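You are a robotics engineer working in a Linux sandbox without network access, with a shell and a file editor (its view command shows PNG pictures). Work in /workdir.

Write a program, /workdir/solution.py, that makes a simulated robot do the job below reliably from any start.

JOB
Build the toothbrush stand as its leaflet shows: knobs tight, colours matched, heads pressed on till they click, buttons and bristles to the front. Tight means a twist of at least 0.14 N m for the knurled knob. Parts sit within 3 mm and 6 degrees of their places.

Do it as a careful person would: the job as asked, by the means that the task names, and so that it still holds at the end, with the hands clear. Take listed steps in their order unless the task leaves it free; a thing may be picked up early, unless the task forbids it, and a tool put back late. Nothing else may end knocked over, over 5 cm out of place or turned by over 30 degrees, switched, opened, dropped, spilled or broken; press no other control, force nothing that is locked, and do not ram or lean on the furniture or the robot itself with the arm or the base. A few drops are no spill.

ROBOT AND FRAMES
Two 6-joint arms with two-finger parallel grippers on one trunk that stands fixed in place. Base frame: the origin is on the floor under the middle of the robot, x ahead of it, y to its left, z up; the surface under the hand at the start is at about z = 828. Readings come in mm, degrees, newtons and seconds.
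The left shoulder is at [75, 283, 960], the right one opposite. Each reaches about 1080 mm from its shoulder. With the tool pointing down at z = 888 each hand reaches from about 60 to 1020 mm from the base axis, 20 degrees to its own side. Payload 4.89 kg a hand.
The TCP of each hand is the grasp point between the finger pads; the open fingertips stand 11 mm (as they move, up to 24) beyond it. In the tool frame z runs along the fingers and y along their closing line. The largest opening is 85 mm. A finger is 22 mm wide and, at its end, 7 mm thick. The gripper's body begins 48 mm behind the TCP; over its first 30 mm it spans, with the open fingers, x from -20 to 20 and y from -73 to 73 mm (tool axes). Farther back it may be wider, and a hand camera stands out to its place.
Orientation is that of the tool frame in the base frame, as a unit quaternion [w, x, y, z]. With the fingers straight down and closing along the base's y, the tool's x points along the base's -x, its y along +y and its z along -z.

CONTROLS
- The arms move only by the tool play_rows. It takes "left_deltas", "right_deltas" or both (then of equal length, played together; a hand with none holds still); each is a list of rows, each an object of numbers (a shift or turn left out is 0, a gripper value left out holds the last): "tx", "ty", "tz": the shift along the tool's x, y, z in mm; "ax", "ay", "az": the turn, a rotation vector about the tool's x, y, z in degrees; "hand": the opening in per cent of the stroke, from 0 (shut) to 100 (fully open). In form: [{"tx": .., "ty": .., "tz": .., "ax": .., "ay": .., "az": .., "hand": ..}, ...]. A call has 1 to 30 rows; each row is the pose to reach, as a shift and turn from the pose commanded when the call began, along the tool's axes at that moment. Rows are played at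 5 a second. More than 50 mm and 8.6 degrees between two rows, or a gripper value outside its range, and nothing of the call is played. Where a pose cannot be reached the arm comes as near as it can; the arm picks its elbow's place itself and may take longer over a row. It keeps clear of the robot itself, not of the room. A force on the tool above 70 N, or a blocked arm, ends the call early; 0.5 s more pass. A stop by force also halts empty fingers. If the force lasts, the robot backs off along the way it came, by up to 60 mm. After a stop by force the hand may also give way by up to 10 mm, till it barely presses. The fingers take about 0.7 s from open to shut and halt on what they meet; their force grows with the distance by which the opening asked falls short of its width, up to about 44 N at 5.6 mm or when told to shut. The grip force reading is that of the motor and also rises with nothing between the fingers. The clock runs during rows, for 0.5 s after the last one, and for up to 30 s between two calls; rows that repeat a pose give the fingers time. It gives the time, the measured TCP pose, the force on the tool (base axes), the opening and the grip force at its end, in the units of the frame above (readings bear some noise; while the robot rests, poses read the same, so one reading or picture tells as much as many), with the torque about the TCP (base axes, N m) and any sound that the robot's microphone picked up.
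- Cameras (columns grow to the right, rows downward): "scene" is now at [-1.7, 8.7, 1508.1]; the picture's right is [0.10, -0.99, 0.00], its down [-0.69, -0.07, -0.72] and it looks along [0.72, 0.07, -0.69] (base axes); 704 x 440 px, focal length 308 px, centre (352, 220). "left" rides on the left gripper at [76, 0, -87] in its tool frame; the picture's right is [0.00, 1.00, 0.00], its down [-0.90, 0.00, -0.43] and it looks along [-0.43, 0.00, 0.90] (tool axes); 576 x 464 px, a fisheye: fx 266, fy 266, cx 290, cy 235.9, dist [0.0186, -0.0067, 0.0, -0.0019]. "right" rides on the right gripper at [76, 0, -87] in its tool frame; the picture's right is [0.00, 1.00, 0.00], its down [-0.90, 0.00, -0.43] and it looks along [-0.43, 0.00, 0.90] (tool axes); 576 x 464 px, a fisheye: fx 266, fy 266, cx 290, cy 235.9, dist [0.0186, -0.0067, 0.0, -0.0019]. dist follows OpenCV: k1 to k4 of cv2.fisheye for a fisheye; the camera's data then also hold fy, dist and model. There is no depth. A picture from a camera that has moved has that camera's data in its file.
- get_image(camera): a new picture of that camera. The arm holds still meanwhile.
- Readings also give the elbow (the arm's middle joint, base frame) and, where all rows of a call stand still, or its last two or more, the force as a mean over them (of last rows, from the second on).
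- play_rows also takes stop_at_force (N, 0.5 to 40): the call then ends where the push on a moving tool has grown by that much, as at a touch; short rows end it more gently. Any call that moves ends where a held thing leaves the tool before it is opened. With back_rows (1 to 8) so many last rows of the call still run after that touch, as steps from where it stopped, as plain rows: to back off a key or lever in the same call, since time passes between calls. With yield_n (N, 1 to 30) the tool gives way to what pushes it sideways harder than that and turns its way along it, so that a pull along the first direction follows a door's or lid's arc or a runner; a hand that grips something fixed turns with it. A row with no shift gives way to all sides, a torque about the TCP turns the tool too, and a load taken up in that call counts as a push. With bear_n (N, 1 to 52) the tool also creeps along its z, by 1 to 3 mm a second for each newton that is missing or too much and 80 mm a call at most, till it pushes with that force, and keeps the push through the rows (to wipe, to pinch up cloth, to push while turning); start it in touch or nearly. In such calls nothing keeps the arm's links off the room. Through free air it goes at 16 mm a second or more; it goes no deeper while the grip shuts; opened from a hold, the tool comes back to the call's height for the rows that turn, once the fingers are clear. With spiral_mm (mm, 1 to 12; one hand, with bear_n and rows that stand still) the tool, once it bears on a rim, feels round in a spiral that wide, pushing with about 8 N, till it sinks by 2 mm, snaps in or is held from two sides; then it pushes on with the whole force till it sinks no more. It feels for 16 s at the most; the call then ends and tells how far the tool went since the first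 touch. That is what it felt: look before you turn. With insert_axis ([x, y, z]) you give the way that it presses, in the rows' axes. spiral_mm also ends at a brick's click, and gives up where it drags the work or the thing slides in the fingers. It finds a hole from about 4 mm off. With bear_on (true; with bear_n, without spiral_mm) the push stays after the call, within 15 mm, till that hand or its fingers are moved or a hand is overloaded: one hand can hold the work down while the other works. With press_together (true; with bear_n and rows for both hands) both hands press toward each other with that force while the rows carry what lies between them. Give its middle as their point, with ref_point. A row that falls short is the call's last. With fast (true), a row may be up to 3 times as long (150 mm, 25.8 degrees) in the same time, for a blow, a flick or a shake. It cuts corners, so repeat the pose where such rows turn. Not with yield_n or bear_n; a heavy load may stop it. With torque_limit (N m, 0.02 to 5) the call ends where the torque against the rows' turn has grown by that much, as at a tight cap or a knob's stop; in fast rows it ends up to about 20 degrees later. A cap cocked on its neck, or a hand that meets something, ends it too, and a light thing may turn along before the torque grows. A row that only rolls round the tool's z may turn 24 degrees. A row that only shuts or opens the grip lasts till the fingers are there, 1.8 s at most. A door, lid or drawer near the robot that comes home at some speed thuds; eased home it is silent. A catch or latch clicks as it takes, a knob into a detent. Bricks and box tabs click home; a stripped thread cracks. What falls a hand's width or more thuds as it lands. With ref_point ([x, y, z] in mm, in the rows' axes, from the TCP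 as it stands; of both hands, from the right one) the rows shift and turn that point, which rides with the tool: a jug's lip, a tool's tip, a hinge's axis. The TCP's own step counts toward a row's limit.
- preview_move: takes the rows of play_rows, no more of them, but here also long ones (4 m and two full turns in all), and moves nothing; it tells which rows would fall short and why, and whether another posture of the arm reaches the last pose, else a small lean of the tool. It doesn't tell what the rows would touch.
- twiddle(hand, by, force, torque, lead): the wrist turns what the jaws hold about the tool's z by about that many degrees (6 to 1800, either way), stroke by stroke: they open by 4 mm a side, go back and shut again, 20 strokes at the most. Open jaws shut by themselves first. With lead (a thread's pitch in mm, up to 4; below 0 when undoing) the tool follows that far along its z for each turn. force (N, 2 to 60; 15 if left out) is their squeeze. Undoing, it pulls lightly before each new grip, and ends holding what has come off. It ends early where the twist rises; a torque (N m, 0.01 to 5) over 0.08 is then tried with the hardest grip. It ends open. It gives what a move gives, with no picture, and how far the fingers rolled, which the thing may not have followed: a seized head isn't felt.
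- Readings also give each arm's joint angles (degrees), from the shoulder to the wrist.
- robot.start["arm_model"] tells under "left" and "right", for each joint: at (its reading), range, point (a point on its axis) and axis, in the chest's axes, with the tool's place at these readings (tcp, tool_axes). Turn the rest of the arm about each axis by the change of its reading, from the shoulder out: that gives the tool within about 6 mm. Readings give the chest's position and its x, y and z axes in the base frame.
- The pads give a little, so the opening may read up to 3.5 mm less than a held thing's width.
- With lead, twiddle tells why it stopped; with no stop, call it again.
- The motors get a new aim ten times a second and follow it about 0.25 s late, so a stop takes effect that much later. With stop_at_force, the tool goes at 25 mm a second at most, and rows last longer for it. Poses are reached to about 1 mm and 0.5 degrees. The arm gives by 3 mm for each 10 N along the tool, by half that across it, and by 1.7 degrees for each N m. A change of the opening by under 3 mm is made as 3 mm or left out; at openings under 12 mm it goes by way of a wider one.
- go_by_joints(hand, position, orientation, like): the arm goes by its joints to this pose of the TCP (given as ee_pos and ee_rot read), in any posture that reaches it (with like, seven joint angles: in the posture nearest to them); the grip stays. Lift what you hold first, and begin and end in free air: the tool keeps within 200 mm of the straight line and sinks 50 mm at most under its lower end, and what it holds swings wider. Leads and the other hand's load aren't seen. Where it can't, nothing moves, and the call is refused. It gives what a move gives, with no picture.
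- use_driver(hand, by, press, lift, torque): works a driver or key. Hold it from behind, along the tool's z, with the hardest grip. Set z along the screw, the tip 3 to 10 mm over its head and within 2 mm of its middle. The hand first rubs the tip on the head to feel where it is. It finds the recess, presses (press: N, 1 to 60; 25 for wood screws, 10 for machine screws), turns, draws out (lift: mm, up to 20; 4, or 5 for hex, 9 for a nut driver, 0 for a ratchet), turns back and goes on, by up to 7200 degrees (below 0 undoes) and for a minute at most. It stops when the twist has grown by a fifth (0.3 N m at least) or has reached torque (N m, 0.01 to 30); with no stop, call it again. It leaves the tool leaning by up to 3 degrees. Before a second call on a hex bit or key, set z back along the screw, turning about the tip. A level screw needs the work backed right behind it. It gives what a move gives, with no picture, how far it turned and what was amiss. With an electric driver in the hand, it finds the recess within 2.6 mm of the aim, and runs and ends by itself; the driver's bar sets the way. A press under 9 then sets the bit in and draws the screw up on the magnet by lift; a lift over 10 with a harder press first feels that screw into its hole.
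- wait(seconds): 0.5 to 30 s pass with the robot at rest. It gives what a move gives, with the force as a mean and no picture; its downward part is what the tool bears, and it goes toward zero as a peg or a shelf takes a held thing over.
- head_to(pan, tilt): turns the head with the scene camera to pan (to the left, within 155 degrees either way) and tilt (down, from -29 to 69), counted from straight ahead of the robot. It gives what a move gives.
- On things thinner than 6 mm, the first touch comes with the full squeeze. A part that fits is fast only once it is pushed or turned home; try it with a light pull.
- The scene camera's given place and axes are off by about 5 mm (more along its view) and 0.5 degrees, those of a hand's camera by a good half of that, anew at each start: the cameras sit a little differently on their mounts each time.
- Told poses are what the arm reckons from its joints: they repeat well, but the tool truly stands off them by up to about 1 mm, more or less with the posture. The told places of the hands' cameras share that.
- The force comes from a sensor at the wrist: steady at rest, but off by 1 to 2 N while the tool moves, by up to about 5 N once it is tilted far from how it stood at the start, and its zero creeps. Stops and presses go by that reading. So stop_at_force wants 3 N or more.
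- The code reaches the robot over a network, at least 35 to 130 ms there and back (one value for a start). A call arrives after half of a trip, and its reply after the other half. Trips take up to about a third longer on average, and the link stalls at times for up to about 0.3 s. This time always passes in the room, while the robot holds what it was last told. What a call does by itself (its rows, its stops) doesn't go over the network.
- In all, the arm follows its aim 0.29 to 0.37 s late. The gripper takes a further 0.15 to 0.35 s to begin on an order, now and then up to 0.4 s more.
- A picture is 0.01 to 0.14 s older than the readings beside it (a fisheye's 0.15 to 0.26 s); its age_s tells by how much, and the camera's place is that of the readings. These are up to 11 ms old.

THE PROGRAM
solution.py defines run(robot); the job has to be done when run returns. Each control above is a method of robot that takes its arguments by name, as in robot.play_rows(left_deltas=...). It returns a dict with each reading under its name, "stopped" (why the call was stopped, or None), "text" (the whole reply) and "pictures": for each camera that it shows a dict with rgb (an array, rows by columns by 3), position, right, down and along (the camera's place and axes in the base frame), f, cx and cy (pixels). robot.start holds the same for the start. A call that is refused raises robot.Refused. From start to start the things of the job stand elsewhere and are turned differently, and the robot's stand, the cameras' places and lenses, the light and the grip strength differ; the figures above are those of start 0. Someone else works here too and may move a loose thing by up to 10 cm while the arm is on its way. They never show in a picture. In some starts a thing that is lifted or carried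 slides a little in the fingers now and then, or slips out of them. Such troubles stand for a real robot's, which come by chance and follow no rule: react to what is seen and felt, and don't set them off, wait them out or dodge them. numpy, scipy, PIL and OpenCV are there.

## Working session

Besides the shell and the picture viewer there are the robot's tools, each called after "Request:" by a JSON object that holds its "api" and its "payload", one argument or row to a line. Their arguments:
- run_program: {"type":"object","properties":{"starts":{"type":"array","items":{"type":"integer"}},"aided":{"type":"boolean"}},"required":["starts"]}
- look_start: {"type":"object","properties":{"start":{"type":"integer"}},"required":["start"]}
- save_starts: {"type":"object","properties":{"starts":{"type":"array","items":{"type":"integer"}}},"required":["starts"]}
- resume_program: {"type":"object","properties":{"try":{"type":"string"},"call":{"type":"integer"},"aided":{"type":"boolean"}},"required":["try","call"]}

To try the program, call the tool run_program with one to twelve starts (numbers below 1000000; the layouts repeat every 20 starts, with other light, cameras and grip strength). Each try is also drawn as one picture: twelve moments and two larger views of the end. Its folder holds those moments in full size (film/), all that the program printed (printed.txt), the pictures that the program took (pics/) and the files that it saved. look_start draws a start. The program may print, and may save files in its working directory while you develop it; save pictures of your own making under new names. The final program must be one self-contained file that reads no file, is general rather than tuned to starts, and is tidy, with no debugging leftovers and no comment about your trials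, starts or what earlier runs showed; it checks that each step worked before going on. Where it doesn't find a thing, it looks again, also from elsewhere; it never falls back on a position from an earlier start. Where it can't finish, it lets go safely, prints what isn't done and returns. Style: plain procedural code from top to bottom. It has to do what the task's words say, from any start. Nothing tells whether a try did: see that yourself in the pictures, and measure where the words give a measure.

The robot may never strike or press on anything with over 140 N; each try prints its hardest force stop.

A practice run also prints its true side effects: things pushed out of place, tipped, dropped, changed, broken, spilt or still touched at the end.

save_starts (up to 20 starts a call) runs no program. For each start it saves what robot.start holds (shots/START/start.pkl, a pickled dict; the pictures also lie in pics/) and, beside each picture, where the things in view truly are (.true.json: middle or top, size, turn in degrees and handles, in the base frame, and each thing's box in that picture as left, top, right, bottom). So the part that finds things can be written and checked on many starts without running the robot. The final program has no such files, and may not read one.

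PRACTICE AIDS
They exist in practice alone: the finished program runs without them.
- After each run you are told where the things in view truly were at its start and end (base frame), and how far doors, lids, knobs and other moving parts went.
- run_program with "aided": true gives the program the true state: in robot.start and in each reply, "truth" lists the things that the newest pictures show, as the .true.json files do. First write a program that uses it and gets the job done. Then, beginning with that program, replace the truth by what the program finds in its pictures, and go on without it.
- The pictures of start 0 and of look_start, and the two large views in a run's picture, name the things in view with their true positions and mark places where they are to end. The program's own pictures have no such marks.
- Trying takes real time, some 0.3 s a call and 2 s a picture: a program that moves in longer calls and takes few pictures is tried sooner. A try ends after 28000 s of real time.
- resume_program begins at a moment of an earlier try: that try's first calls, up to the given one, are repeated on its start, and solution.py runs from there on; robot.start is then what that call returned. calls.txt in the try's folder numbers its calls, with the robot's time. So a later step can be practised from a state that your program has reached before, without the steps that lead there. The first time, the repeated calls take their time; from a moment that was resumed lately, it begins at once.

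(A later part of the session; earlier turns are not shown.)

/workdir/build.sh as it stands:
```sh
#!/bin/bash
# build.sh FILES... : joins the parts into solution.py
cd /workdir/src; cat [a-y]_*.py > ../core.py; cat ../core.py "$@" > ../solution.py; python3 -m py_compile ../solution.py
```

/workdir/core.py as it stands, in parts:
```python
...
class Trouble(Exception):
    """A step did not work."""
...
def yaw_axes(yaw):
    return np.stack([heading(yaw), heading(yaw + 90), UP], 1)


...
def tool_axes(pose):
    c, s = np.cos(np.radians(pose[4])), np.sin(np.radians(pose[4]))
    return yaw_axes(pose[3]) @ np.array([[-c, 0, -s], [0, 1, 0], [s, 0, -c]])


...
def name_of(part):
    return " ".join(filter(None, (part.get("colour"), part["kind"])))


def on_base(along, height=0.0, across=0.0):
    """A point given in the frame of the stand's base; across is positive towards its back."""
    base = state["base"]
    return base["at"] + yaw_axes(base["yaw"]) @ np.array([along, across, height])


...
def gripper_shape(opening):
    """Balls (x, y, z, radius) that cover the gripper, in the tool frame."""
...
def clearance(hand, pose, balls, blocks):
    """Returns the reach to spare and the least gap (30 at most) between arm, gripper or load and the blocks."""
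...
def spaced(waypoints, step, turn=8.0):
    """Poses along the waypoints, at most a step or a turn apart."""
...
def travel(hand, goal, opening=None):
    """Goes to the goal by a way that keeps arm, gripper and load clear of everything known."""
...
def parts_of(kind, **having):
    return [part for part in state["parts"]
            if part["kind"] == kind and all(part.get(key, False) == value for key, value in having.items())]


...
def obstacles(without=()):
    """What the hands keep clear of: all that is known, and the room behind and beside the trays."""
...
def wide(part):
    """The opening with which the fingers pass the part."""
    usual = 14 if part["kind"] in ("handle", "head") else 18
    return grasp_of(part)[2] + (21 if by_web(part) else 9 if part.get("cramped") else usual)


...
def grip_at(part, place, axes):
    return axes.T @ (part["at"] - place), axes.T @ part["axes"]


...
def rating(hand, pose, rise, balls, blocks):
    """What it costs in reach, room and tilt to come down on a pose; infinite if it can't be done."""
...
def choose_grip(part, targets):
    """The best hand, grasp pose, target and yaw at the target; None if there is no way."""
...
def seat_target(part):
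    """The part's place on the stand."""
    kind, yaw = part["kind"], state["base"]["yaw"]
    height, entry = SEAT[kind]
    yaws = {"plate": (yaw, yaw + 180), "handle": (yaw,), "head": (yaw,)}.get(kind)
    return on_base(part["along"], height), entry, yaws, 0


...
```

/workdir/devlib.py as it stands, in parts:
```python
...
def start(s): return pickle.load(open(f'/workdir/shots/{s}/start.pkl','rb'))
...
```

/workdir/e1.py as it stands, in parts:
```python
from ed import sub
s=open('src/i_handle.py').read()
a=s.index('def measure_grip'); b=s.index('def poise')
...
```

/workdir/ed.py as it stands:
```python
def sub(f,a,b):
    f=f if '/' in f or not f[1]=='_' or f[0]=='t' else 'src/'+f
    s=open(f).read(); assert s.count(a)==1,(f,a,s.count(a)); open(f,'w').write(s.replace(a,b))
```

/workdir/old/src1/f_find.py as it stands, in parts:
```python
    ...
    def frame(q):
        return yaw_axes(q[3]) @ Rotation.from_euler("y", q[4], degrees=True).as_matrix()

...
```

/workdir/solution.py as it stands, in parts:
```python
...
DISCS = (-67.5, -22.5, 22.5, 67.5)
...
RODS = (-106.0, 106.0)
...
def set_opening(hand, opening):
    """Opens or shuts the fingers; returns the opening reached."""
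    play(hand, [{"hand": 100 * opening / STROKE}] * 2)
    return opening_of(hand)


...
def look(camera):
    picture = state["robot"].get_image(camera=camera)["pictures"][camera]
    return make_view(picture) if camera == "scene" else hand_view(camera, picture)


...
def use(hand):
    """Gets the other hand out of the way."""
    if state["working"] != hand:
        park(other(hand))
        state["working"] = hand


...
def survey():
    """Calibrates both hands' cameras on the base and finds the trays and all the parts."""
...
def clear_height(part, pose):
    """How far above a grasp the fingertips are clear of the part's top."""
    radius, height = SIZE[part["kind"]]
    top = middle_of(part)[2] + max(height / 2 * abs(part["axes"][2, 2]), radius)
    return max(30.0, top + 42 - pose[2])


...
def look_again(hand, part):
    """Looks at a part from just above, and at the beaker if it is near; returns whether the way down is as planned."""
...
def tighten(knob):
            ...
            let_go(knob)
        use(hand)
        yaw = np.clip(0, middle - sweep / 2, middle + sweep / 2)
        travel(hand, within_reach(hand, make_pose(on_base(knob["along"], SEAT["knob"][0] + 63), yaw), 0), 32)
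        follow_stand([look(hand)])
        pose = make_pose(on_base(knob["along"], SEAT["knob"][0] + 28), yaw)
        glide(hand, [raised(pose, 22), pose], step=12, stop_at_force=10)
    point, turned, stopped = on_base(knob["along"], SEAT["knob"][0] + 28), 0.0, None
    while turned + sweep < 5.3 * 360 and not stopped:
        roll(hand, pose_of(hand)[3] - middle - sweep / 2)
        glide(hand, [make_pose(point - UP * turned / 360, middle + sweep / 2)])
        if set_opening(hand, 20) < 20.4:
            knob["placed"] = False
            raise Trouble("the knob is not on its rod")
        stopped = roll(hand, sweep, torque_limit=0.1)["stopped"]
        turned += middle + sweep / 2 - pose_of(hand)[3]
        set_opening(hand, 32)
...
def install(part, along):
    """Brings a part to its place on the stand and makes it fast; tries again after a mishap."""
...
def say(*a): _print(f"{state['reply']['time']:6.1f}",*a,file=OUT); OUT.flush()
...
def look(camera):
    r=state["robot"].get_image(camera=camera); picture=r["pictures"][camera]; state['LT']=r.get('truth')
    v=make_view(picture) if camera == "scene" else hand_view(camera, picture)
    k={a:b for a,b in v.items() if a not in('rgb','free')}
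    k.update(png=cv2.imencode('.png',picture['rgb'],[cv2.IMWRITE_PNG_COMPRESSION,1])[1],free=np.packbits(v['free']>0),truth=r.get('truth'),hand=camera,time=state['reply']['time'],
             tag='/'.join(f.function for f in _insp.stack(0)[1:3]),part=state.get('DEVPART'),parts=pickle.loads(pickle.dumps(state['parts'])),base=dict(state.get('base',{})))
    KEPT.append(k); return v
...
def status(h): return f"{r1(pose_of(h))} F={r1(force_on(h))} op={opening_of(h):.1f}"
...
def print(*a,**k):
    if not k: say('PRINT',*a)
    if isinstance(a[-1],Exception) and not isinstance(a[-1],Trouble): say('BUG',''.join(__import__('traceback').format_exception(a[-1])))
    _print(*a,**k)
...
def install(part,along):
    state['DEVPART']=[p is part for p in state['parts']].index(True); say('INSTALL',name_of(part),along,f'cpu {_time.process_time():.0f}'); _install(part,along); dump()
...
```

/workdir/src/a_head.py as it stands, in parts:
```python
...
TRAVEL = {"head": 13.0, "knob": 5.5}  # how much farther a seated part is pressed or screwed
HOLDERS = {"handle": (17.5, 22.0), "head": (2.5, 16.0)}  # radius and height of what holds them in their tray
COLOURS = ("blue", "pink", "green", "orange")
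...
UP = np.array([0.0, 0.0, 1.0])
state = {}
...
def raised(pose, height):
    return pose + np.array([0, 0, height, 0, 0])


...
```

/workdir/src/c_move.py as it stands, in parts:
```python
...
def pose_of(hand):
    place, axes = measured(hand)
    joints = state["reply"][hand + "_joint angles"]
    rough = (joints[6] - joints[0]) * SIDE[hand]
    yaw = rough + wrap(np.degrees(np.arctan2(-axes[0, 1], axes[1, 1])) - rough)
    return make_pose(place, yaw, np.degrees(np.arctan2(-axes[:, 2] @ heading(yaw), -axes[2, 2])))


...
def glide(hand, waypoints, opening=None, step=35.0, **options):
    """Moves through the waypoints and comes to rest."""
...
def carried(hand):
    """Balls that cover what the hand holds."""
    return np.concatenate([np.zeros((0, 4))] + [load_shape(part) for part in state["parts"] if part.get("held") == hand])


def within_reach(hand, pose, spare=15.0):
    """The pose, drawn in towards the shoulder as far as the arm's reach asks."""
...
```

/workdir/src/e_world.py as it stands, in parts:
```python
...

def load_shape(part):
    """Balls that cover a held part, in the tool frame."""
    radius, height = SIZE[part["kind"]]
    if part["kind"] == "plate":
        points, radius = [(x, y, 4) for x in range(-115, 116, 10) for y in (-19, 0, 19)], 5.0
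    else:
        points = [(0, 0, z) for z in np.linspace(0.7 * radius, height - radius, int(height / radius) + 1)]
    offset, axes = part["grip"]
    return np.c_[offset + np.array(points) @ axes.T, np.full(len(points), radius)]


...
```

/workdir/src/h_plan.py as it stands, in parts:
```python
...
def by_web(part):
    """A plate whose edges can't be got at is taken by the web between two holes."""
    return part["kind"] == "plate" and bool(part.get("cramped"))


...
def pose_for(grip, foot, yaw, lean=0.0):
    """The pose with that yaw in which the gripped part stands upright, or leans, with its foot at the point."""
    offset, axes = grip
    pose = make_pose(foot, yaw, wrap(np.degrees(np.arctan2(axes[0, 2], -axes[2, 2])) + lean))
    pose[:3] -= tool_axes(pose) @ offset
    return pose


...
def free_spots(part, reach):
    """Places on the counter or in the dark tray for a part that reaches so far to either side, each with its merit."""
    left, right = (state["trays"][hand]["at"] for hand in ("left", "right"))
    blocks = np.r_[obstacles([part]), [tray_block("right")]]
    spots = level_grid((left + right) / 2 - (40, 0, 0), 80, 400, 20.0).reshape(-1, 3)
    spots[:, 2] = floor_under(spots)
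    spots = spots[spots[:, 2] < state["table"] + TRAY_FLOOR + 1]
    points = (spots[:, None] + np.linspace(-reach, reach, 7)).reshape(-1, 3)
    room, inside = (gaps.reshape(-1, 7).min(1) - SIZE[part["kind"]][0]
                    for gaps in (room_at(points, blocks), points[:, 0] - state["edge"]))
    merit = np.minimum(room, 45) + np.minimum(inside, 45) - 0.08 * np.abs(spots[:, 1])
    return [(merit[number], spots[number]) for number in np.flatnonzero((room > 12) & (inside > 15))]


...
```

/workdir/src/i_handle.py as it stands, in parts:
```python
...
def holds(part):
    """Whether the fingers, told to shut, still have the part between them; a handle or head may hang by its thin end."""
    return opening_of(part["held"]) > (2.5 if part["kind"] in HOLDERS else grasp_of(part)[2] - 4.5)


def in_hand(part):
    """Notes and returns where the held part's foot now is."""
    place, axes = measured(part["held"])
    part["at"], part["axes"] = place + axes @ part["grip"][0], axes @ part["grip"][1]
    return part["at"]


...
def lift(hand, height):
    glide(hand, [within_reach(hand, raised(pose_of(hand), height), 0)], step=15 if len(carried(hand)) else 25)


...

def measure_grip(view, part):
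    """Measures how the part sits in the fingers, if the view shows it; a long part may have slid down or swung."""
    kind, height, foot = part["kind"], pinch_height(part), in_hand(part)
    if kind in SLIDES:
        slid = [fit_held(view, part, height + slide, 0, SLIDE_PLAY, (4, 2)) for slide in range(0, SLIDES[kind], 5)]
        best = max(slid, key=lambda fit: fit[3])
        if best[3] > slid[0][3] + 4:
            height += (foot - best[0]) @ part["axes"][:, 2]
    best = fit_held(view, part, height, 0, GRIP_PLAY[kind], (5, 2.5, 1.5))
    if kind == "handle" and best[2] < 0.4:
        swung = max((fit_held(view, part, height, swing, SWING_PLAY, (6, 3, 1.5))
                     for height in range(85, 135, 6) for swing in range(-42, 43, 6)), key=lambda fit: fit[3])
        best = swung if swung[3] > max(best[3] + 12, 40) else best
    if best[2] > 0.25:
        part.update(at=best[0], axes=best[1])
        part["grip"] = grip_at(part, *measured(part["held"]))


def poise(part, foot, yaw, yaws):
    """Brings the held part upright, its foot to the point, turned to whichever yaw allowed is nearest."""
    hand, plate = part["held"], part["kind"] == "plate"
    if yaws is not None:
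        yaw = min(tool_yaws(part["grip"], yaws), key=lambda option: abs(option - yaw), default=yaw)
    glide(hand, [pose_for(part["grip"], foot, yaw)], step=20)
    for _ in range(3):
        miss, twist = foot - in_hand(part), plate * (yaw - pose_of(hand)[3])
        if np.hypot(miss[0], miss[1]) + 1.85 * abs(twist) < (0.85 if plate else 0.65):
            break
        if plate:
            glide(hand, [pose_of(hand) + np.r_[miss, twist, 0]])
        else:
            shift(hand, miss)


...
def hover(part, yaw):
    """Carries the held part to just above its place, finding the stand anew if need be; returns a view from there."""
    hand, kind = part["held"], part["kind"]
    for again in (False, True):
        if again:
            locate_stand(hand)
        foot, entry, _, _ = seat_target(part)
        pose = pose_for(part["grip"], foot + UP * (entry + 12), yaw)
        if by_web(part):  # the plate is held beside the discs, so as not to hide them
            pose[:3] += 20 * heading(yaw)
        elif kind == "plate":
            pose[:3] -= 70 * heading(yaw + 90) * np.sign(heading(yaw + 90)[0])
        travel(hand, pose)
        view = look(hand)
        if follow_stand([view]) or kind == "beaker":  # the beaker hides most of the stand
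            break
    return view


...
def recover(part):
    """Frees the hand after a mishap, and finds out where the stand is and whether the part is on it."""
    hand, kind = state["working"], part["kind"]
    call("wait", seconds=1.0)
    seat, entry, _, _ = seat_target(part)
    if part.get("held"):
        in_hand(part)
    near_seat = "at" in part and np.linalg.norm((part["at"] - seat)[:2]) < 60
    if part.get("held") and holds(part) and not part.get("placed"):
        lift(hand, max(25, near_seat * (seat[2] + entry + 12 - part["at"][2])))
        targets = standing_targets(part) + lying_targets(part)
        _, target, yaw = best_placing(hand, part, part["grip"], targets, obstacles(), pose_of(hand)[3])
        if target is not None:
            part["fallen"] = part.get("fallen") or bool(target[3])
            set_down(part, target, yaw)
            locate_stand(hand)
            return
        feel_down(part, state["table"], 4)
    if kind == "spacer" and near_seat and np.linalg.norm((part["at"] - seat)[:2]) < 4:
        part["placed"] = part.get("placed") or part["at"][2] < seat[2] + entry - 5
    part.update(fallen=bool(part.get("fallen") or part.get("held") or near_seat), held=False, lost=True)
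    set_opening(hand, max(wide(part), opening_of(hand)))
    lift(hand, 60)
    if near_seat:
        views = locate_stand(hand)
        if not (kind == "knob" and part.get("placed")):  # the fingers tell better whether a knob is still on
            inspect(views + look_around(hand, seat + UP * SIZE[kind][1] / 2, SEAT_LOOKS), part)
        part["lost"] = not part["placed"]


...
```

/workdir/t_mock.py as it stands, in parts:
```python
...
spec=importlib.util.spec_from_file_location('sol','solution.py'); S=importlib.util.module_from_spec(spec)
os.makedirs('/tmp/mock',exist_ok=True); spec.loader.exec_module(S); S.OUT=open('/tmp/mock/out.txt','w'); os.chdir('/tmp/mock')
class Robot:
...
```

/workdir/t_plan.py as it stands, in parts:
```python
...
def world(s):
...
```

```bash
cd /workdir && cat > e2.py <<'E'
from ed import sub
sub('a_head.py','HOLDERS = {','SAG = {"handle": 32.0}  # the room left under a carried part that can slide far down in the fingers and still be held\nHOLDERS = {')
sub('c_move.py','''    """Balls that cover what the hand holds."""
    return np.concatenate([np.zeros((0, 4))] + [load_shape(part) for part in state["parts"] if part.get("held") == hand])
''','''    """Balls that cover what the hand holds."""
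    loads = [load_shape(part, SAG.get(part["kind"], 0)) for part in state["parts"] if part.get("held") == hand]
    return np.concatenate([np.zeros((0, 4))] + loads)
''')
sub('e_world.py','''def load_shape(part):
    """Balls that cover a held part, in the tool frame."""''','''def load_shape(part, sag=0.0):
    """Balls that cover a held part, and so much room beyond its foot, in the tool frame."""''')
sub('e_world.py','np.linspace(0.7 * radius, height - radius, int(height / radius) + 1)]','np.linspace(0.7 * radius - sag, height - radius, int((height + sag) / radius) + 1)]')
sub('i_handle.py','''    glide(hand, [pose_for(part["grip"], foot, yaw)], step=20)
    for _ in range(3):''','''    risen = raised(pose_of(hand), max(foot[2] - in_hand(part)[2], 0))
    glide(hand, [risen, pose_for(part["grip"], foot, yaw)], step=20, stop_at_force=20)
    for _ in range(3):''')
sub('i_handle.py','''        pose = pose_for(part["grip"], foot + UP * (entry + 12), yaw)
        if by_web(part):''','''        pose = pose_for(part["grip"], foot + UP * (entry + 12 + SAG.get(kind, 0)), yaw)
        if kind in SAG:
            pose = within_reach(hand, pose, 0)
        elif by_web(part):''')
sub('i_handle.py','''        lift(hand, max(25, near_seat * (seat[2] + entry + 12 - part["at"][2])))
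''','''        lift(hand, max(25, near_seat * (seat[2] + entry + 12 - part["at"][2])))
        measure_grip(look(hand), part)
''')
sub('h_plan.py','''    merit = np.minimum(room, 45) + np.minimum(inside, 45) - 0.08 * np.abs(spots[:, 1])
''','''    toppling = 75 * (part["kind"] == "handle")
    merit = np.minimum(room, 45) + np.minimum(inside, 45 + toppling) - 0.08 * np.abs(spots[:, 1])
''')
E
python3 e2.py && ./build.sh dev.txt && grep -c "" solution.py; cat t_plan.py | cut -c1-180 | head -50; grep -h -B0 "plan" runs/04[034]*/out.txt | grep -v "850.0\], 0\|993.0\], 0\|905.0\], 0\|919.0\], 0\|851.0\], 0\|906.0\], 0\|994.0\], 0" | head -20
```

```text
2215
import core as C, numpy as np, time, sys
from t_base import setup
from devlib import start
from dev_truth2 import load as truth
from t_fit import tpart
def world(s):
    st=start(s); setup(st); T=truth(s); get=lambda n:[t for t in T if n in t['name']]
    b=get('base')[0]; C.state.update(working='left',base=dict(at=np.r_[b['centre'][:2],850.5]-36*C.heading(b['yaw']),yaw=b['yaw'],colours=list(C.COLOURS)))
    P=[p for p in map(tpart,T) if p]
    for p in P:
        p['last seen']=p['at']
        if p['kind'] in C.HOLDERS: C.state['holders'].append(C.post(p['at'],*C.HOLDERS[p['kind']]))
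        p['axes']=C.yaw_axes(p.pop('yaw')); p['lost']=False
        if p['kind'] not in('handle','head'): del p['colour']
    pl=get('plate')[0]
    C.state.update(parts=P,trays=dict(left=dict(at=np.r_[pl['centre'][:2],828]-65*C.heading(pl['yaw']+90),yaw=pl['yaw'],room=160),right=dict(at=np.r_[np.mean([t['centre'] for t in 
    C.state['edge']=(C.state['trays']['left']['at'][0]+C.state['trays']['right']['at'][0])/2-[132,141,150][s%3]
def fake(part,along):
    part['along']=along; out=[]
    for i in range(3):
        t=time.time(); d=C.choose_grip(part,[C.seat_target(part)]); plan=d or C.choose_grip(part,C.standing_targets(part)); t=time.time()-t
        if plan is None: out.append('FAIL'); break
        h,pose,tg,yaw=plan; C.state['working']=h; g=C.grip_at(part,pose[:3],C.tool_axes(pose)); q=C.pose_for(g,tg[0],yaw)
        out.append(f"{h[0]}{pose[3]:.0f}>{yaw:.0f}"+(f"/{pose[4]:.0f}" if abs(pose[4])>1 else '')+('' if d else '*')+(f'({t:.1f}s)' if t>.8 else ''))
        part['at']=tg[0].copy(); part['axes']=C.tool_axes(q)@g[1]
        if d: break
    part['placed']=part['done']=True; part['at']=C.seat_target(part)[0]-C.UP*{'head':13,'knob':5.5}.get(part['kind'],0)
    print(part['kind'][:2]+':'+','.join(out),end=' ')
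if __name__=='__main__':
  C.install=fake; C.survey=lambda:None
  for s in (map(int,sys.argv[1:]) if sys.argv[1:] else range(20)):
    world(s); print(s,end=' '); C.build(); print()
--
--
--
--
--
--
--
--
--
--
--
--
--
--
--
--
--
--
--
--
```

```bash
cd /workdir && cat > e3.py <<'E'
from ed import sub
sub('i_handle.py','''    measure_grip(view, part)
    foot = seat_target(part)[0]
    if part["kind"] == "head":''','''    measure_grip(view, part)
    hand, (foot, entry, _, _) = part["held"], seat_target(part)
    pose = pose_for(part["grip"], foot, pose_of(hand)[3])
    if abs(pose[4] - pose_of(hand)[4]) > 8 and rating(hand, pose, entry, gripper_shape(wide(part)), obstacles()) == np.inf:
        raise Trouble("the %s has swung in the fingers" % name_of(part))
    if part["kind"] == "head":''')
E
python3 e3.py && ./build.sh dev.txt && sed -i "s#'/tmp/mock/out.txt'#f'/tmp/mock/out{s}.txt'#" t_mock.py && time (seq 0 19 | xargs -P2 -I{} sh -c 'python3 t_mock.py {} 0 2>&1 | tail -3 | sed "s/^/{}: /" | cut -c1-150'); rm -f out.txt
```

```text
1: The stand is built.
0: Mishap: the fingers missed the pink head
0: Mishap: the fingers missed the orange head
0: The stand is built.
3: Mishap: the fingers missed the green head
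3: The stand is built.
2: Mishap: there is no way to turn the pink head
2: Mishap: there is no way to turn the green head
2: The stand is built.
4: Mishap: the pink head is not seen to be home
4: Mishap: the orange head is not seen to be home
4: The stand is built.
5: Mishap: there is no way to turn the pink head
5: Mishap: there is no way to turn the pink head
5: The stand is built.
6: The stand is built.
7: Mishap: the blue head is not seen to be home
7: Mishap: the orange head is not seen to be home
7: The stand is built.
8: The stand is built.
9: The stand is built.
10: Mishap: there is no way to turn the pink head
10: Mishap: there is no way to turn the pink head
10: The stand is built.
11: Mishap: the green head is not seen to be home
11: The stand is built.
12: Mishap: the pink head is not seen to be home
12: Mishap: the green head is not seen to be home
12: The stand is built.
13: Mishap: the fingers missed the pink head
13: The stand is built.
14: Mishap: the fingers missed the blue head
14: Mishap: there is no way to turn the pink head
14: The stand is built.
15: Mishap: the fingers missed the orange head
15: The stand is built.
16: The stand is built.
17: Mishap: the orange head is not seen to be home
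17: Mishap: the orange head is not seen to be home
17: The stand is built.
18: The stand is built.
19: Mishap: there is no way to turn the orange head
19: Mishap: the fingers missed the orange head
19: The stand is built.
real	4m47.310s
user	9m2.427s
sys	0m8.245s
```

```bash
cd /workdir; grep -c "no clear way\|cannot reach\|BUG" /tmp/mock/out?.txt /tmp/mock/out??.txt | tr '\n' ' '; cat > t_y.py <<'E'
# which ways do handles take now?
import core as C, numpy as np, t_plan
for s in range(20):
    t_plan.world(s); out=[]
    for k,al in (('spacer',C.RODS),('plate',[0]),('knob',C.RODS)):
        for p,a in zip(C.parts_of(k),al):
            p['along']=a; p['at']=C.seat_target(p)[0]; p['placed']=True; p['axes']=C.yaw_axes(C.state['base']['yaw'])
    for a,c in sorted(zip(C.DISCS,C.COLOURS),key=lambda d:-C.on_base(d[0])[1]):
        p=C.parts_of('handle',colour=c)[0]; p['along']=a
        plan=C.choose_grip(p,[C.seat_target(p)])
        if plan is None: out.append('regrip'); continue
        h,pose,tg,yaw=plan; p.update(held=h,grip=C.grip_at(p,pose[:3],C.tool_axes(pose)))
        st=C.raised(pose,35); C.pose_of=lambda h:st; C.opening_of=lambda h:25.5
        W=[]; C.glide=lambda h,w,*a,**k:W.append(w)
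        g0=C.pose_for(p['grip'],tg[0]+C.UP*(63+12+32),yaw); g=C.within_reach(h,g0,0)
        C.travel(h,g); w=C.spaced([st]+list(W[0]),8)
        b=C.obstacles(); gaps=[C.clearance(h,q,C.load_shape(p),b)[1] for q in w if np.linalg.norm((q-st)[:2])>5]
        feet=[(q[:3]+C.tool_axes(q)@p['grip'][0])[2] for q in w]
        sag=[C.clearance(h,q,C.load_shape(p,32),b)[1] for q in w if np.linalg.norm((q-st)[:2])>5]
        out.append(f"{len(W[0])}:top{max(feet):.0f},gap{min(gaps):.0f}/{min(sag):.0f},in{np.linalg.norm(g-g0):.0f}")
        p.update(held=False,at=tg[0],placed=True,axes=C.yaw_axes(C.state['base']['yaw']))
    print(s,*out)
E
python3 t_y.py
```

```text
/tmp/mock/out0.txt:0 /tmp/mock/out1.txt:0 /tmp/mock/out2.txt:0 /tmp/mock/out3.txt:0 /tmp/mock/out4.txt:0 /tmp/mock/out5.txt:2 /tmp/mock/out6.txt:0 /tmp/mock/out7.txt:0 /tmp/mock/out8.txt:0 /tmp/mock/out9.txt:0 /tmp/mock/out10.txt:0 /tmp/mock/out11.txt:0 /tmp/mock/out12.txt:0 /tmp/mock/out13.txt:0 /tmp/mock/out14.txt:0 /tmp/mock/out15.txt:0 /tmp/mock/out16.txt:0 /tmp/mock/out17.txt:0 /tmp/mock/out18.txt:0 /tmp/mock/out19.txt:0 0 31:top997,gap26/8,in0 18:top1000,gap19/8,in0 30:top1001,gap19/8,in0 17:top999,gap19/8,in0
1 30:top998,gap27/8,in0 19:top985,gap19/8,in0 28:top1001,gap19/8,in0 21:top1013,gap19/8,in0
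2 30:top995,gap27/8,in0 18:top1001,gap19/8,in0 30:top1007,gap19/8,in0 31:top977,gap19/8,in0
3 37:top973,gap27/8,in0 18:top995,gap19/8,in0 29:top998,gap19/8,in0 17:top999,gap19/8,in0
4 31:top1000,gap27/8,in0 18:top994,gap19/8,in0 30:top999,gap19/8,in0 3:top1008,gap19/8,in0
5 27:top998,gap27/8,in0 27:top996,gap19/8,in0 24:top982,gap19/8,in0 24:top1000,gap19/8,in0
6 26:top983,gap24/8,in0 29:top976,gap19/8,in0 22:top977,gap19/8,in0 22:top990,gap19/8,in0
7 30:top1000,gap27/8,in0 22:top1001,gap19/8,in0 28:top1007,gap19/8,in0 20:top1001,gap19/8,in0
8 30:top999,gap27/8,in0 25:top975,gap19/8,in0 27:top1001,gap19/8,in0 17:top998,gap19/8,in0
9 30:top999,gap27/8,in0 18:top995,gap19/8,in0 29:top1001,gap19/8,in0 21:top1001,gap19/8,in0
10 31:top999,gap27/8,in0 19:top992,gap19/8,in0 29:top1001,gap19/8,in0 18:top998,gap19/8,in0
11 38:top977,gap27/8,in0 18:top1000,gap25/8,in10 30:top1001,gap19/8,in0 19:top1000,gap19/8,in0
12 28:top1008,gap27/8,in0 26:top976,gap19/8,in0 32:top971,gap19/8,in0 17:top1000,gap19/8,in0
13 35:top977,gap27/8,in0 18:top1000,gap19/8,in0 25:top1044,gap19/8,in0 17:top1000,gap19/8,in0
14 26:top1046,gap27/8,in0 18:top982,gap19/8,in0 28:top1001,gap19/8,in0 16:top1000,gap19/8,in0
15 36:top983,gap27/8,in0 17:top1001,gap19/8,in0 26:top1013,gap19/8,in0 16:top999,gap19/8,in0
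16 34:top977,gap27/8,in0 3:top982,gap19/8,in0 33:top971,gap19/8,in0 23:top995,gap19/8,in0
17 25:top972,gap27/8,in0 27:top998,gap19/8,in0 22:top975,gap19/8,in0 21:top995,gap19/8,in0
18 32:top983,gap27/8,in0 32:top1013,gap19/8,in0 30:top1013,gap19/8,in0 29:top1013,gap19/8,in0
19 34:top977,gap27/8,in0 18:top1000,gap19/8,in0 30:top978,gap19/8,in0 3:top1008,gap19/8,in0
```

```bash
cd /workdir && grep -n -B6 -A4 "no clear way\|cannot reach\|BUG" /tmp/mock/out5.txt | cut -c1-170 | head -50
```

```text
296- 280.0  down 4 N left 0.0 [785.4, 204.1, 920.5, -75.0, -0.2] F=[0.0, 0.0, 0.0] op=55.6
297- 283.0  stand True [757.7, 47.5, 850.5] 80.0 0.14(26) 0.03(5)
298- 283.0  inspect beaker True True [0.0, 0.0, 0.0]  z 0.0 0.10(9) v54
299- 284.0     > play_rows ['heard: snap']
300- 284.0  label 84.4  v55
301- 284.0 INSTALL blue handle -67.5 cpu 29
302: 284.0   ! travel no clear way for the left hand 
303: 284.0 PRINT Mishap: no clear way for the left hand
304- 284.0 RECOVER [822.9, 53.2, 989.9, -175.0, 0.0] F=[0.0, 0.0, 0.0] op=85.0
305- 288.0  stand True [757.7, 47.5, 850.5] 80.0 0.14(26) 0.03(5)
306- 290.0  inspect blue handle True False [0.0, 0.0, 0.0]  z 0.0 0.00(0) v58
307- 292.0  inspect blue handle True False [0.0, 0.0, 0.0]  z 0.0 0.00(0) v59
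```

```bash
cd /workdir && cat > src/z_sl.py <<'E'

SL=[0]
CASES=[[(33,0),(42,0),(33,-14),(33,25)],[(33,32),(33,0),(22,0),(36,-25)],[(38,0),(33,14),(30,0),(33,-32)],[(33,-20),(44,0),(33,20),(33,0)]]
_take=take
def take(hand,part,pose,fresh):
    if part['kind']!='handle' or part.get('devdone') or part.get('placed'): return _take(hand,part,pose,fresh)
    part['devdone']=True; d,sw=CASES[int(abs(state['robot'].start['head pan, tilt'][0])*10+abs(state['robot'].start['left_ee_pos'][0])*10)%4][SL[0]]; SL[0]+=1
    use(hand); before=part['at']; travel(hand,raised(pose,clear_height(part,pose)),wide(part)); look_again(hand,part); pose=pose+np.r_[part['at']-before,0,0]
    nominal=grip_at(part,pose[:3],tool_axes(pose)); real=pose.copy(); real[4]+=sw
    real[:3]=part['at']+UP*(88+d)-20*tool_axes(real)[:,2]
    if sw==0: real=raised(pose,d)
    if rating(hand,real,30,gripper_shape(wide(part)),obstacles([part]))==np.inf: real=raised(pose,d); sw=0
    travel(hand,raised(real,55)); glide(hand,[real],step=14,stop_at_force=10); set_opening(hand,0)
    part.update(held=hand,grip=(nominal[0]*(1,0,1),nominal[1])); say('DEVSLIDE',d,sw,status(hand))
    if sw: lift(hand,130); glide(hand,[within_reach(hand,np.r_[pose_of(hand)[:4],pose[4]],3)])
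    else: state['skip']=d
    return True
_lift=lift
def lift(hand,h): _lift(hand,max(h-state.pop('skip',0),1))
def build():
    survey()
    rods = sorted(RODS, key=lambda along: -on_base(along)[1])
    for kind, places in (("spacer", rods), ("plate", [0.0]), ("knob", rods)):
        for along, part in zip(places, sorted(parts_of(kind), key=awkwardness)): install(part, along)
    for along, colour in sorted(zip(DISCS, state["base"]["colours"]), key=lambda disc: -on_base(disc[0])[1]):
        install(parts_of("handle", colour=colour)[0], along)
_call2=call
def call(name,**k):
    return {'text':'torque asked'} if name=='twiddle' else _call2(name,**k)
E
python3 - <<'E'
from devlib import start
for s in range(8):
    st=start(s); print(s,[k for k in st if 'head' in k], int(abs(st['head pan, tilt'][0])*10+abs(st['left_ee_pos'][0])*10)%4)
E
./build.sh dev.txt z_sl.py && sed -i "s/turned + sweep < 5.3 \* 360/turned < 300/" solution.py && python3 -c "import solution"; rm -f out.txt
```

```text
0 ['head pan, tilt'] 3
1 ['head pan, tilt'] 3
2 ['head pan, tilt'] 1
3 ['head pan, tilt'] 2
4 ['head pan, tilt'] 0
5 ['head pan, tilt'] 3
6 ['head pan, tilt'] 2
7 ['head pan, tilt'] 3
```

Request:
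{"api": "run_program", "payload": {
  "starts": [0,2,3,4],
  "aided": true
}}

```text
start 0: the program ran to its end; ended at 464 s after 246 calls; force stops 0; side effects: none; picture: runs/045_start0/film.png
truly, at the start (base frame, mm): toothbrush stand base middle [659.0, 78.0, 876.0], turned -86.0 degrees; spacer tube middle [650.0, 508.0, 859.0], turned -160.0 degrees; spacer tube middle [627.0, 396.0, 859.0], turned 177.0 degrees; bamboo rack plate middle [743.0, 390.0, 850.0], turned -94.0 degrees; rinsing beaker middle [632.0, 307.0, 874.0], turned 148.0 degrees; blue brush handle middle [699.0, -291.0, 907.0], turned -88.0 degrees; pink brush handle middle [694.0, -168.0, 907.0], turned -88.0 degrees; green brush handle middle [702.0, -353.0, 907.0], turned -88.0 degrees; orange brush handle middle [696.0, -229.0, 907.0], turned -88.0 degrees; knurled knob middle [625.0, 428.0, 841.0], turned -94.0 degrees; knurled knob middle [680.0, 424.0, 841.0], turned -94.0 degrees; blue brush head middle [599.0, -234.0, 866.0], turned -88.0 degrees; pink brush head middle [605.0, -357.0, 866.0], turned -88.0 degrees; green brush head middle [597.0, -172.0, 866.0], turned -88.0 degrees; orange brush head middle [602.0, -296.0, 866.0], turned -88.0 degrees; stand parts tray middle [678.0, 394.0, 837.0], turned -94.0 degrees
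truly, at the end (base frame, mm): toothbrush stand base middle [657.0, 79.0, 876.0], turned -87.0 degrees; spacer tube middle [650.0, 221.0, 877.0], turned -176.0 degrees; spacer tube middle [661.0, 9.0, 877.0], turned 177.0 degrees; bamboo rack plate middle [655.0, 116.0, 909.0], turned -87.0 degrees; rinsing beaker middle [632.0, 307.0, 874.0], turned 148.0 degrees; blue brush handle middle [652.0, 182.0, 925.0], turned -87.0 degrees; pink brush handle middle [655.0, 138.0, 925.0], turned -87.0 degrees; green brush handle middle [656.0, 93.0, 925.0], turned -87.0 degrees; orange brush handle middle [658.0, 48.0, 925.0], turned -87.0 degrees; knurled knob middle [661.0, 9.0, 927.0], turned -46.0 degrees; knurled knob middle [650.0, 221.0, 927.0], turned -43.0 degrees; blue brush head middle [599.0, -234.0, 866.0], turned -88.0 degrees; pink brush head middle [604.0, -358.0, 866.0], turned -88.0 degrees; green brush head middle [596.0, -172.0, 866.0], turned -88.0 degrees; orange brush head middle [602.0, -296.0, 866.0], turned -88.0 degrees; stand parts tray middle [678.0, 394.0, 837.0], turned -94.0 degrees
truly, parts that move: ultraviolet box lid turns from 0 (shut) to 100 (open) degrees: -0 at the start, -0 to -0 on the way, -0 at the end
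Mishap: the green handle has swung in the fingers
Not done: blue head, pink head, green head, orange head, beaker

start 2: the program ran to its end; ended at 679 s after 332 calls; force stops 0; side effects: none; picture: runs/045_start2/film.png
truly, at the start (base frame, mm): toothbrush stand base middle [778.0, 24.0, 876.0], turned -88.0 degrees; spacer tube middle [696.0, 456.0, 859.0], turned -92.0 degrees; spacer tube middle [777.0, 463.0, 859.0], turned -164.0 degrees; bamboo rack plate middle [835.0, 358.0, 850.0], turned -88.0 degrees; rinsing beaker middle [713.0, 313.0, 874.0], turned -47.0 degrees; blue brush handle middle [810.0, -336.0, 907.0], turned -92.0 degrees; pink brush handle middle [813.0, -212.0, 907.0], turned -92.0 degrees; green brush handle middle [808.0, -398.0, 907.0], turned -92.0 degrees; orange brush handle middle [812.0, -274.0, 907.0], turned -92.0 degrees; knurled knob middle [714.0, 383.0, 841.0], turned -88.0 degrees; knurled knob middle [769.0, 385.0, 841.0], turned -88.0 degrees; blue brush head middle [715.0, -271.0, 866.0], turned -92.0 degrees; pink brush head middle [711.0, -395.0, 866.0], turned -92.0 degrees; green brush head middle [717.0, -209.0, 866.0], turned -92.0 degrees; orange brush head middle [713.0, -333.0, 866.0], turned -92.0 degrees; toothbrush tray middle [761.0, -304.0, 841.0], turned -92.0 degrees
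truly, at the end (base frame, mm): toothbrush stand base middle [778.0, 25.0, 876.0], turned -88.0 degrees; spacer tube middle [773.0, 166.0, 877.0], turned -47.0 degrees; spacer tube middle [780.0, -45.0, 877.0], turned 167.0 degrees; bamboo rack plate middle [777.0, 60.0, 909.0], turned -88.0 degrees; rinsing beaker middle [713.0, 313.0, 874.0], turned -47.0 degrees; blue brush handle middle [774.0, 128.0, 925.0], turned -88.0 degrees; pink brush handle middle [776.0, 82.0, 925.0], turned -88.0 degrees; green brush handle middle [777.0, 38.0, 925.0], turned -88.0 degrees; orange brush handle middle [779.0, -8.0, 925.0], turned -87.0 degrees; knurled knob middle [780.0, -45.0, 927.0], turned -69.0 degrees; knurled knob middle [773.0, 167.0, 927.0], turned -39.0 degrees; blue brush head middle [715.0, -271.0, 866.0], turned -92.0 degrees; pink brush head middle [711.0, -395.0, 866.0], turned -92.0 degrees; green brush head middle [717.0, -209.0, 866.0], turned -92.0 degrees; orange brush head middle [713.0, -333.0, 866.0], turned -92.0 degrees
Mishap: the blue handle has swung in the fingers
Mishap: the orange handle slipped out
Not done: blue head, pink head, green head, orange head, beaker

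start 3: the program ran to its end; ended at 602 s after 303 calls; force stops 0; side effects: none; picture: runs/045_start3/film.png
truly, at the start (base frame, mm): toothbrush stand base middle [663.0, 84.0, 876.0], turned -100.0 degrees; spacer tube middle [581.0, 507.0, 859.0], turned -170.0 degrees; spacer tube middle [527.0, 470.0, 859.0], turned 162.0 degrees; bamboo rack plate middle [682.0, 411.0, 850.0], turned -86.0 degrees; rinsing beaker middle [610.0, 336.0, 874.0], turned 62.0 degrees; blue brush handle middle [668.0, -275.0, 907.0], turned -94.0 degrees; pink brush handle middle [677.0, -152.0, 907.0], turned -94.0 degrees; green brush handle middle [664.0, -337.0, 907.0], turned -94.0 degrees; orange brush handle middle [672.0, -213.0, 907.0], turned -94.0 degrees; knurled knob middle [560.0, 432.0, 841.0], turned -86.0 degrees; knurled knob middle [615.0, 436.0, 841.0], turned -86.0 degrees; blue brush head middle [576.0, -207.0, 866.0], turned -94.0 degrees; pink brush head middle [567.0, -330.0, 866.0], turned -94.0 degrees; green brush head middle [580.0, -145.0, 866.0], turned -94.0 degrees; orange brush head middle [571.0, -268.0, 866.0], turned -94.0 degrees; toothbrush tray middle [620.0, -241.0, 841.0], turned -94.0 degrees
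truly, at the end (base frame, mm): toothbrush stand base middle [663.0, 84.0, 876.0], turned -100.0 degrees; spacer tube middle [688.0, 224.0, 877.0], turned 179.0 degrees; spacer tube middle [652.0, 15.0, 877.0], turned 163.0 degrees; bamboo rack plate middle [670.0, 119.0, 909.0], turned -100.0 degrees; rinsing beaker middle [610.0, 336.0, 874.0], turned 62.0 degrees; blue brush handle middle [681.0, 185.0, 925.0], turned -100.0 degrees; pink brush handle middle [674.0, 141.0, 925.0], turned -99.0 degrees; green brush handle middle [666.0, 96.0, 925.0], turned -100.0 degrees; orange brush handle middle [659.0, 52.0, 925.0], turned -100.0 degrees; knurled knob middle [652.0, 15.0, 927.0], turned -38.0 degrees; knurled knob middle [687.0, 224.0, 927.0], turned -39.0 degrees; blue brush head middle [576.0, -206.0, 866.0], turned -94.0 degrees; pink brush head middle [567.0, -330.0, 866.0], turned -94.0 degrees; green brush head middle [580.0, -144.0, 866.0], turned -94.0 degrees; orange brush head middle [571.0, -268.0, 866.0], turned -94.0 degrees; stand parts tray middle [617.0, 406.0, 837.0], turned -86.0 degrees
Mishap: the pink handle has swung in the fingers
Mishap: the right hand was stopped: stopped in row 5 (right hand): the held thing left the tool; the commanded pose is now the measured one
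Not done: blue head, pink head, green head, orange head, beaker

start 4: the program ran to its end; ended at 478 s after 244 calls; force stops 0; side effects: none; picture: runs/045_start4/film.png
truly, at the start (base frame, mm): toothbrush stand base middle [840.0, -65.0, 876.0], turned -97.0 degrees; spacer tube middle [723.0, 373.0, 859.0], turned 148.0 degrees; spacer tube middle [784.0, 355.0, 859.0], turned -117.0 degrees; bamboo rack plate middle [873.0, 252.0, 850.0], turned -92.0 degrees; rinsing beaker middle [781.0, 157.0, 874.0], turned -8.0 degrees; blue brush handle middle [871.0, -433.0, 907.0], turned -88.0 degrees; pink brush handle middle [868.0, -309.0, 907.0], turned -88.0 degrees; green brush handle middle [873.0, -495.0, 907.0], turned -88.0 degrees; orange brush handle middle [869.0, -371.0, 907.0], turned -88.0 degrees; knurled knob middle [760.0, 266.0, 841.0], turned -27.0 degrees; knurled knob middle [806.0, 270.0, 841.0], turned 80.0 degrees; blue brush head middle [773.0, -374.0, 866.0], turned -88.0 degrees; pink brush head middle [776.0, -498.0, 866.0], turned -88.0 degrees; green brush head middle [771.0, -312.0, 866.0], turned -88.0 degrees; orange brush head middle [774.0, -436.0, 866.0], turned -88.0 degrees; stand parts tray middle [808.0, 254.0, 837.0], turned -92.0 degrees
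truly, at the end (base frame, mm): toothbrush stand base middle [840.0, -66.0, 876.0], turned -97.0 degrees; spacer tube middle [831.0, -135.0, 877.0], turned 148.0 degrees; spacer tube middle [858.0, 76.0, 877.0], turned -117.0 degrees; bamboo rack plate middle [845.0, -31.0, 909.0], turned -97.0 degrees; rinsing beaker middle [781.0, 157.0, 874.0], turned -8.0 degrees; blue brush handle middle [853.0, 36.0, 925.0], turned -97.0 degrees; pink brush handle middle [847.0, -7.0, 925.0], turned -97.0 degrees; green brush handle middle [841.0, -53.0, 925.0], turned -98.0 degrees; orange brush handle middle [836.0, -98.0, 925.0], turned -98.0 degrees; knurled knob middle [831.0, -135.0, 927.0], turned 28.0 degrees; knurled knob middle [857.0, 75.0, 927.0], turned 131.0 degrees; blue brush head middle [773.0, -374.0, 866.0], turned -88.0 degrees; pink brush head middle [776.0, -498.0, 866.0], turned -88.0 degrees; green brush head middle [771.0, -312.0, 866.0], turned -88.0 degrees; orange brush head middle [774.0, -436.0, 866.0], turned -88.0 degrees
truly, parts that move: ultraviolet box lid turns from 0 (shut) to 100 (open) degrees: -0 at the start, -0 to -0 on the way, -0 at the end
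Mishap: the knob is not where it was
Not done: blue head, pink head, green head, orange head, beaker
```

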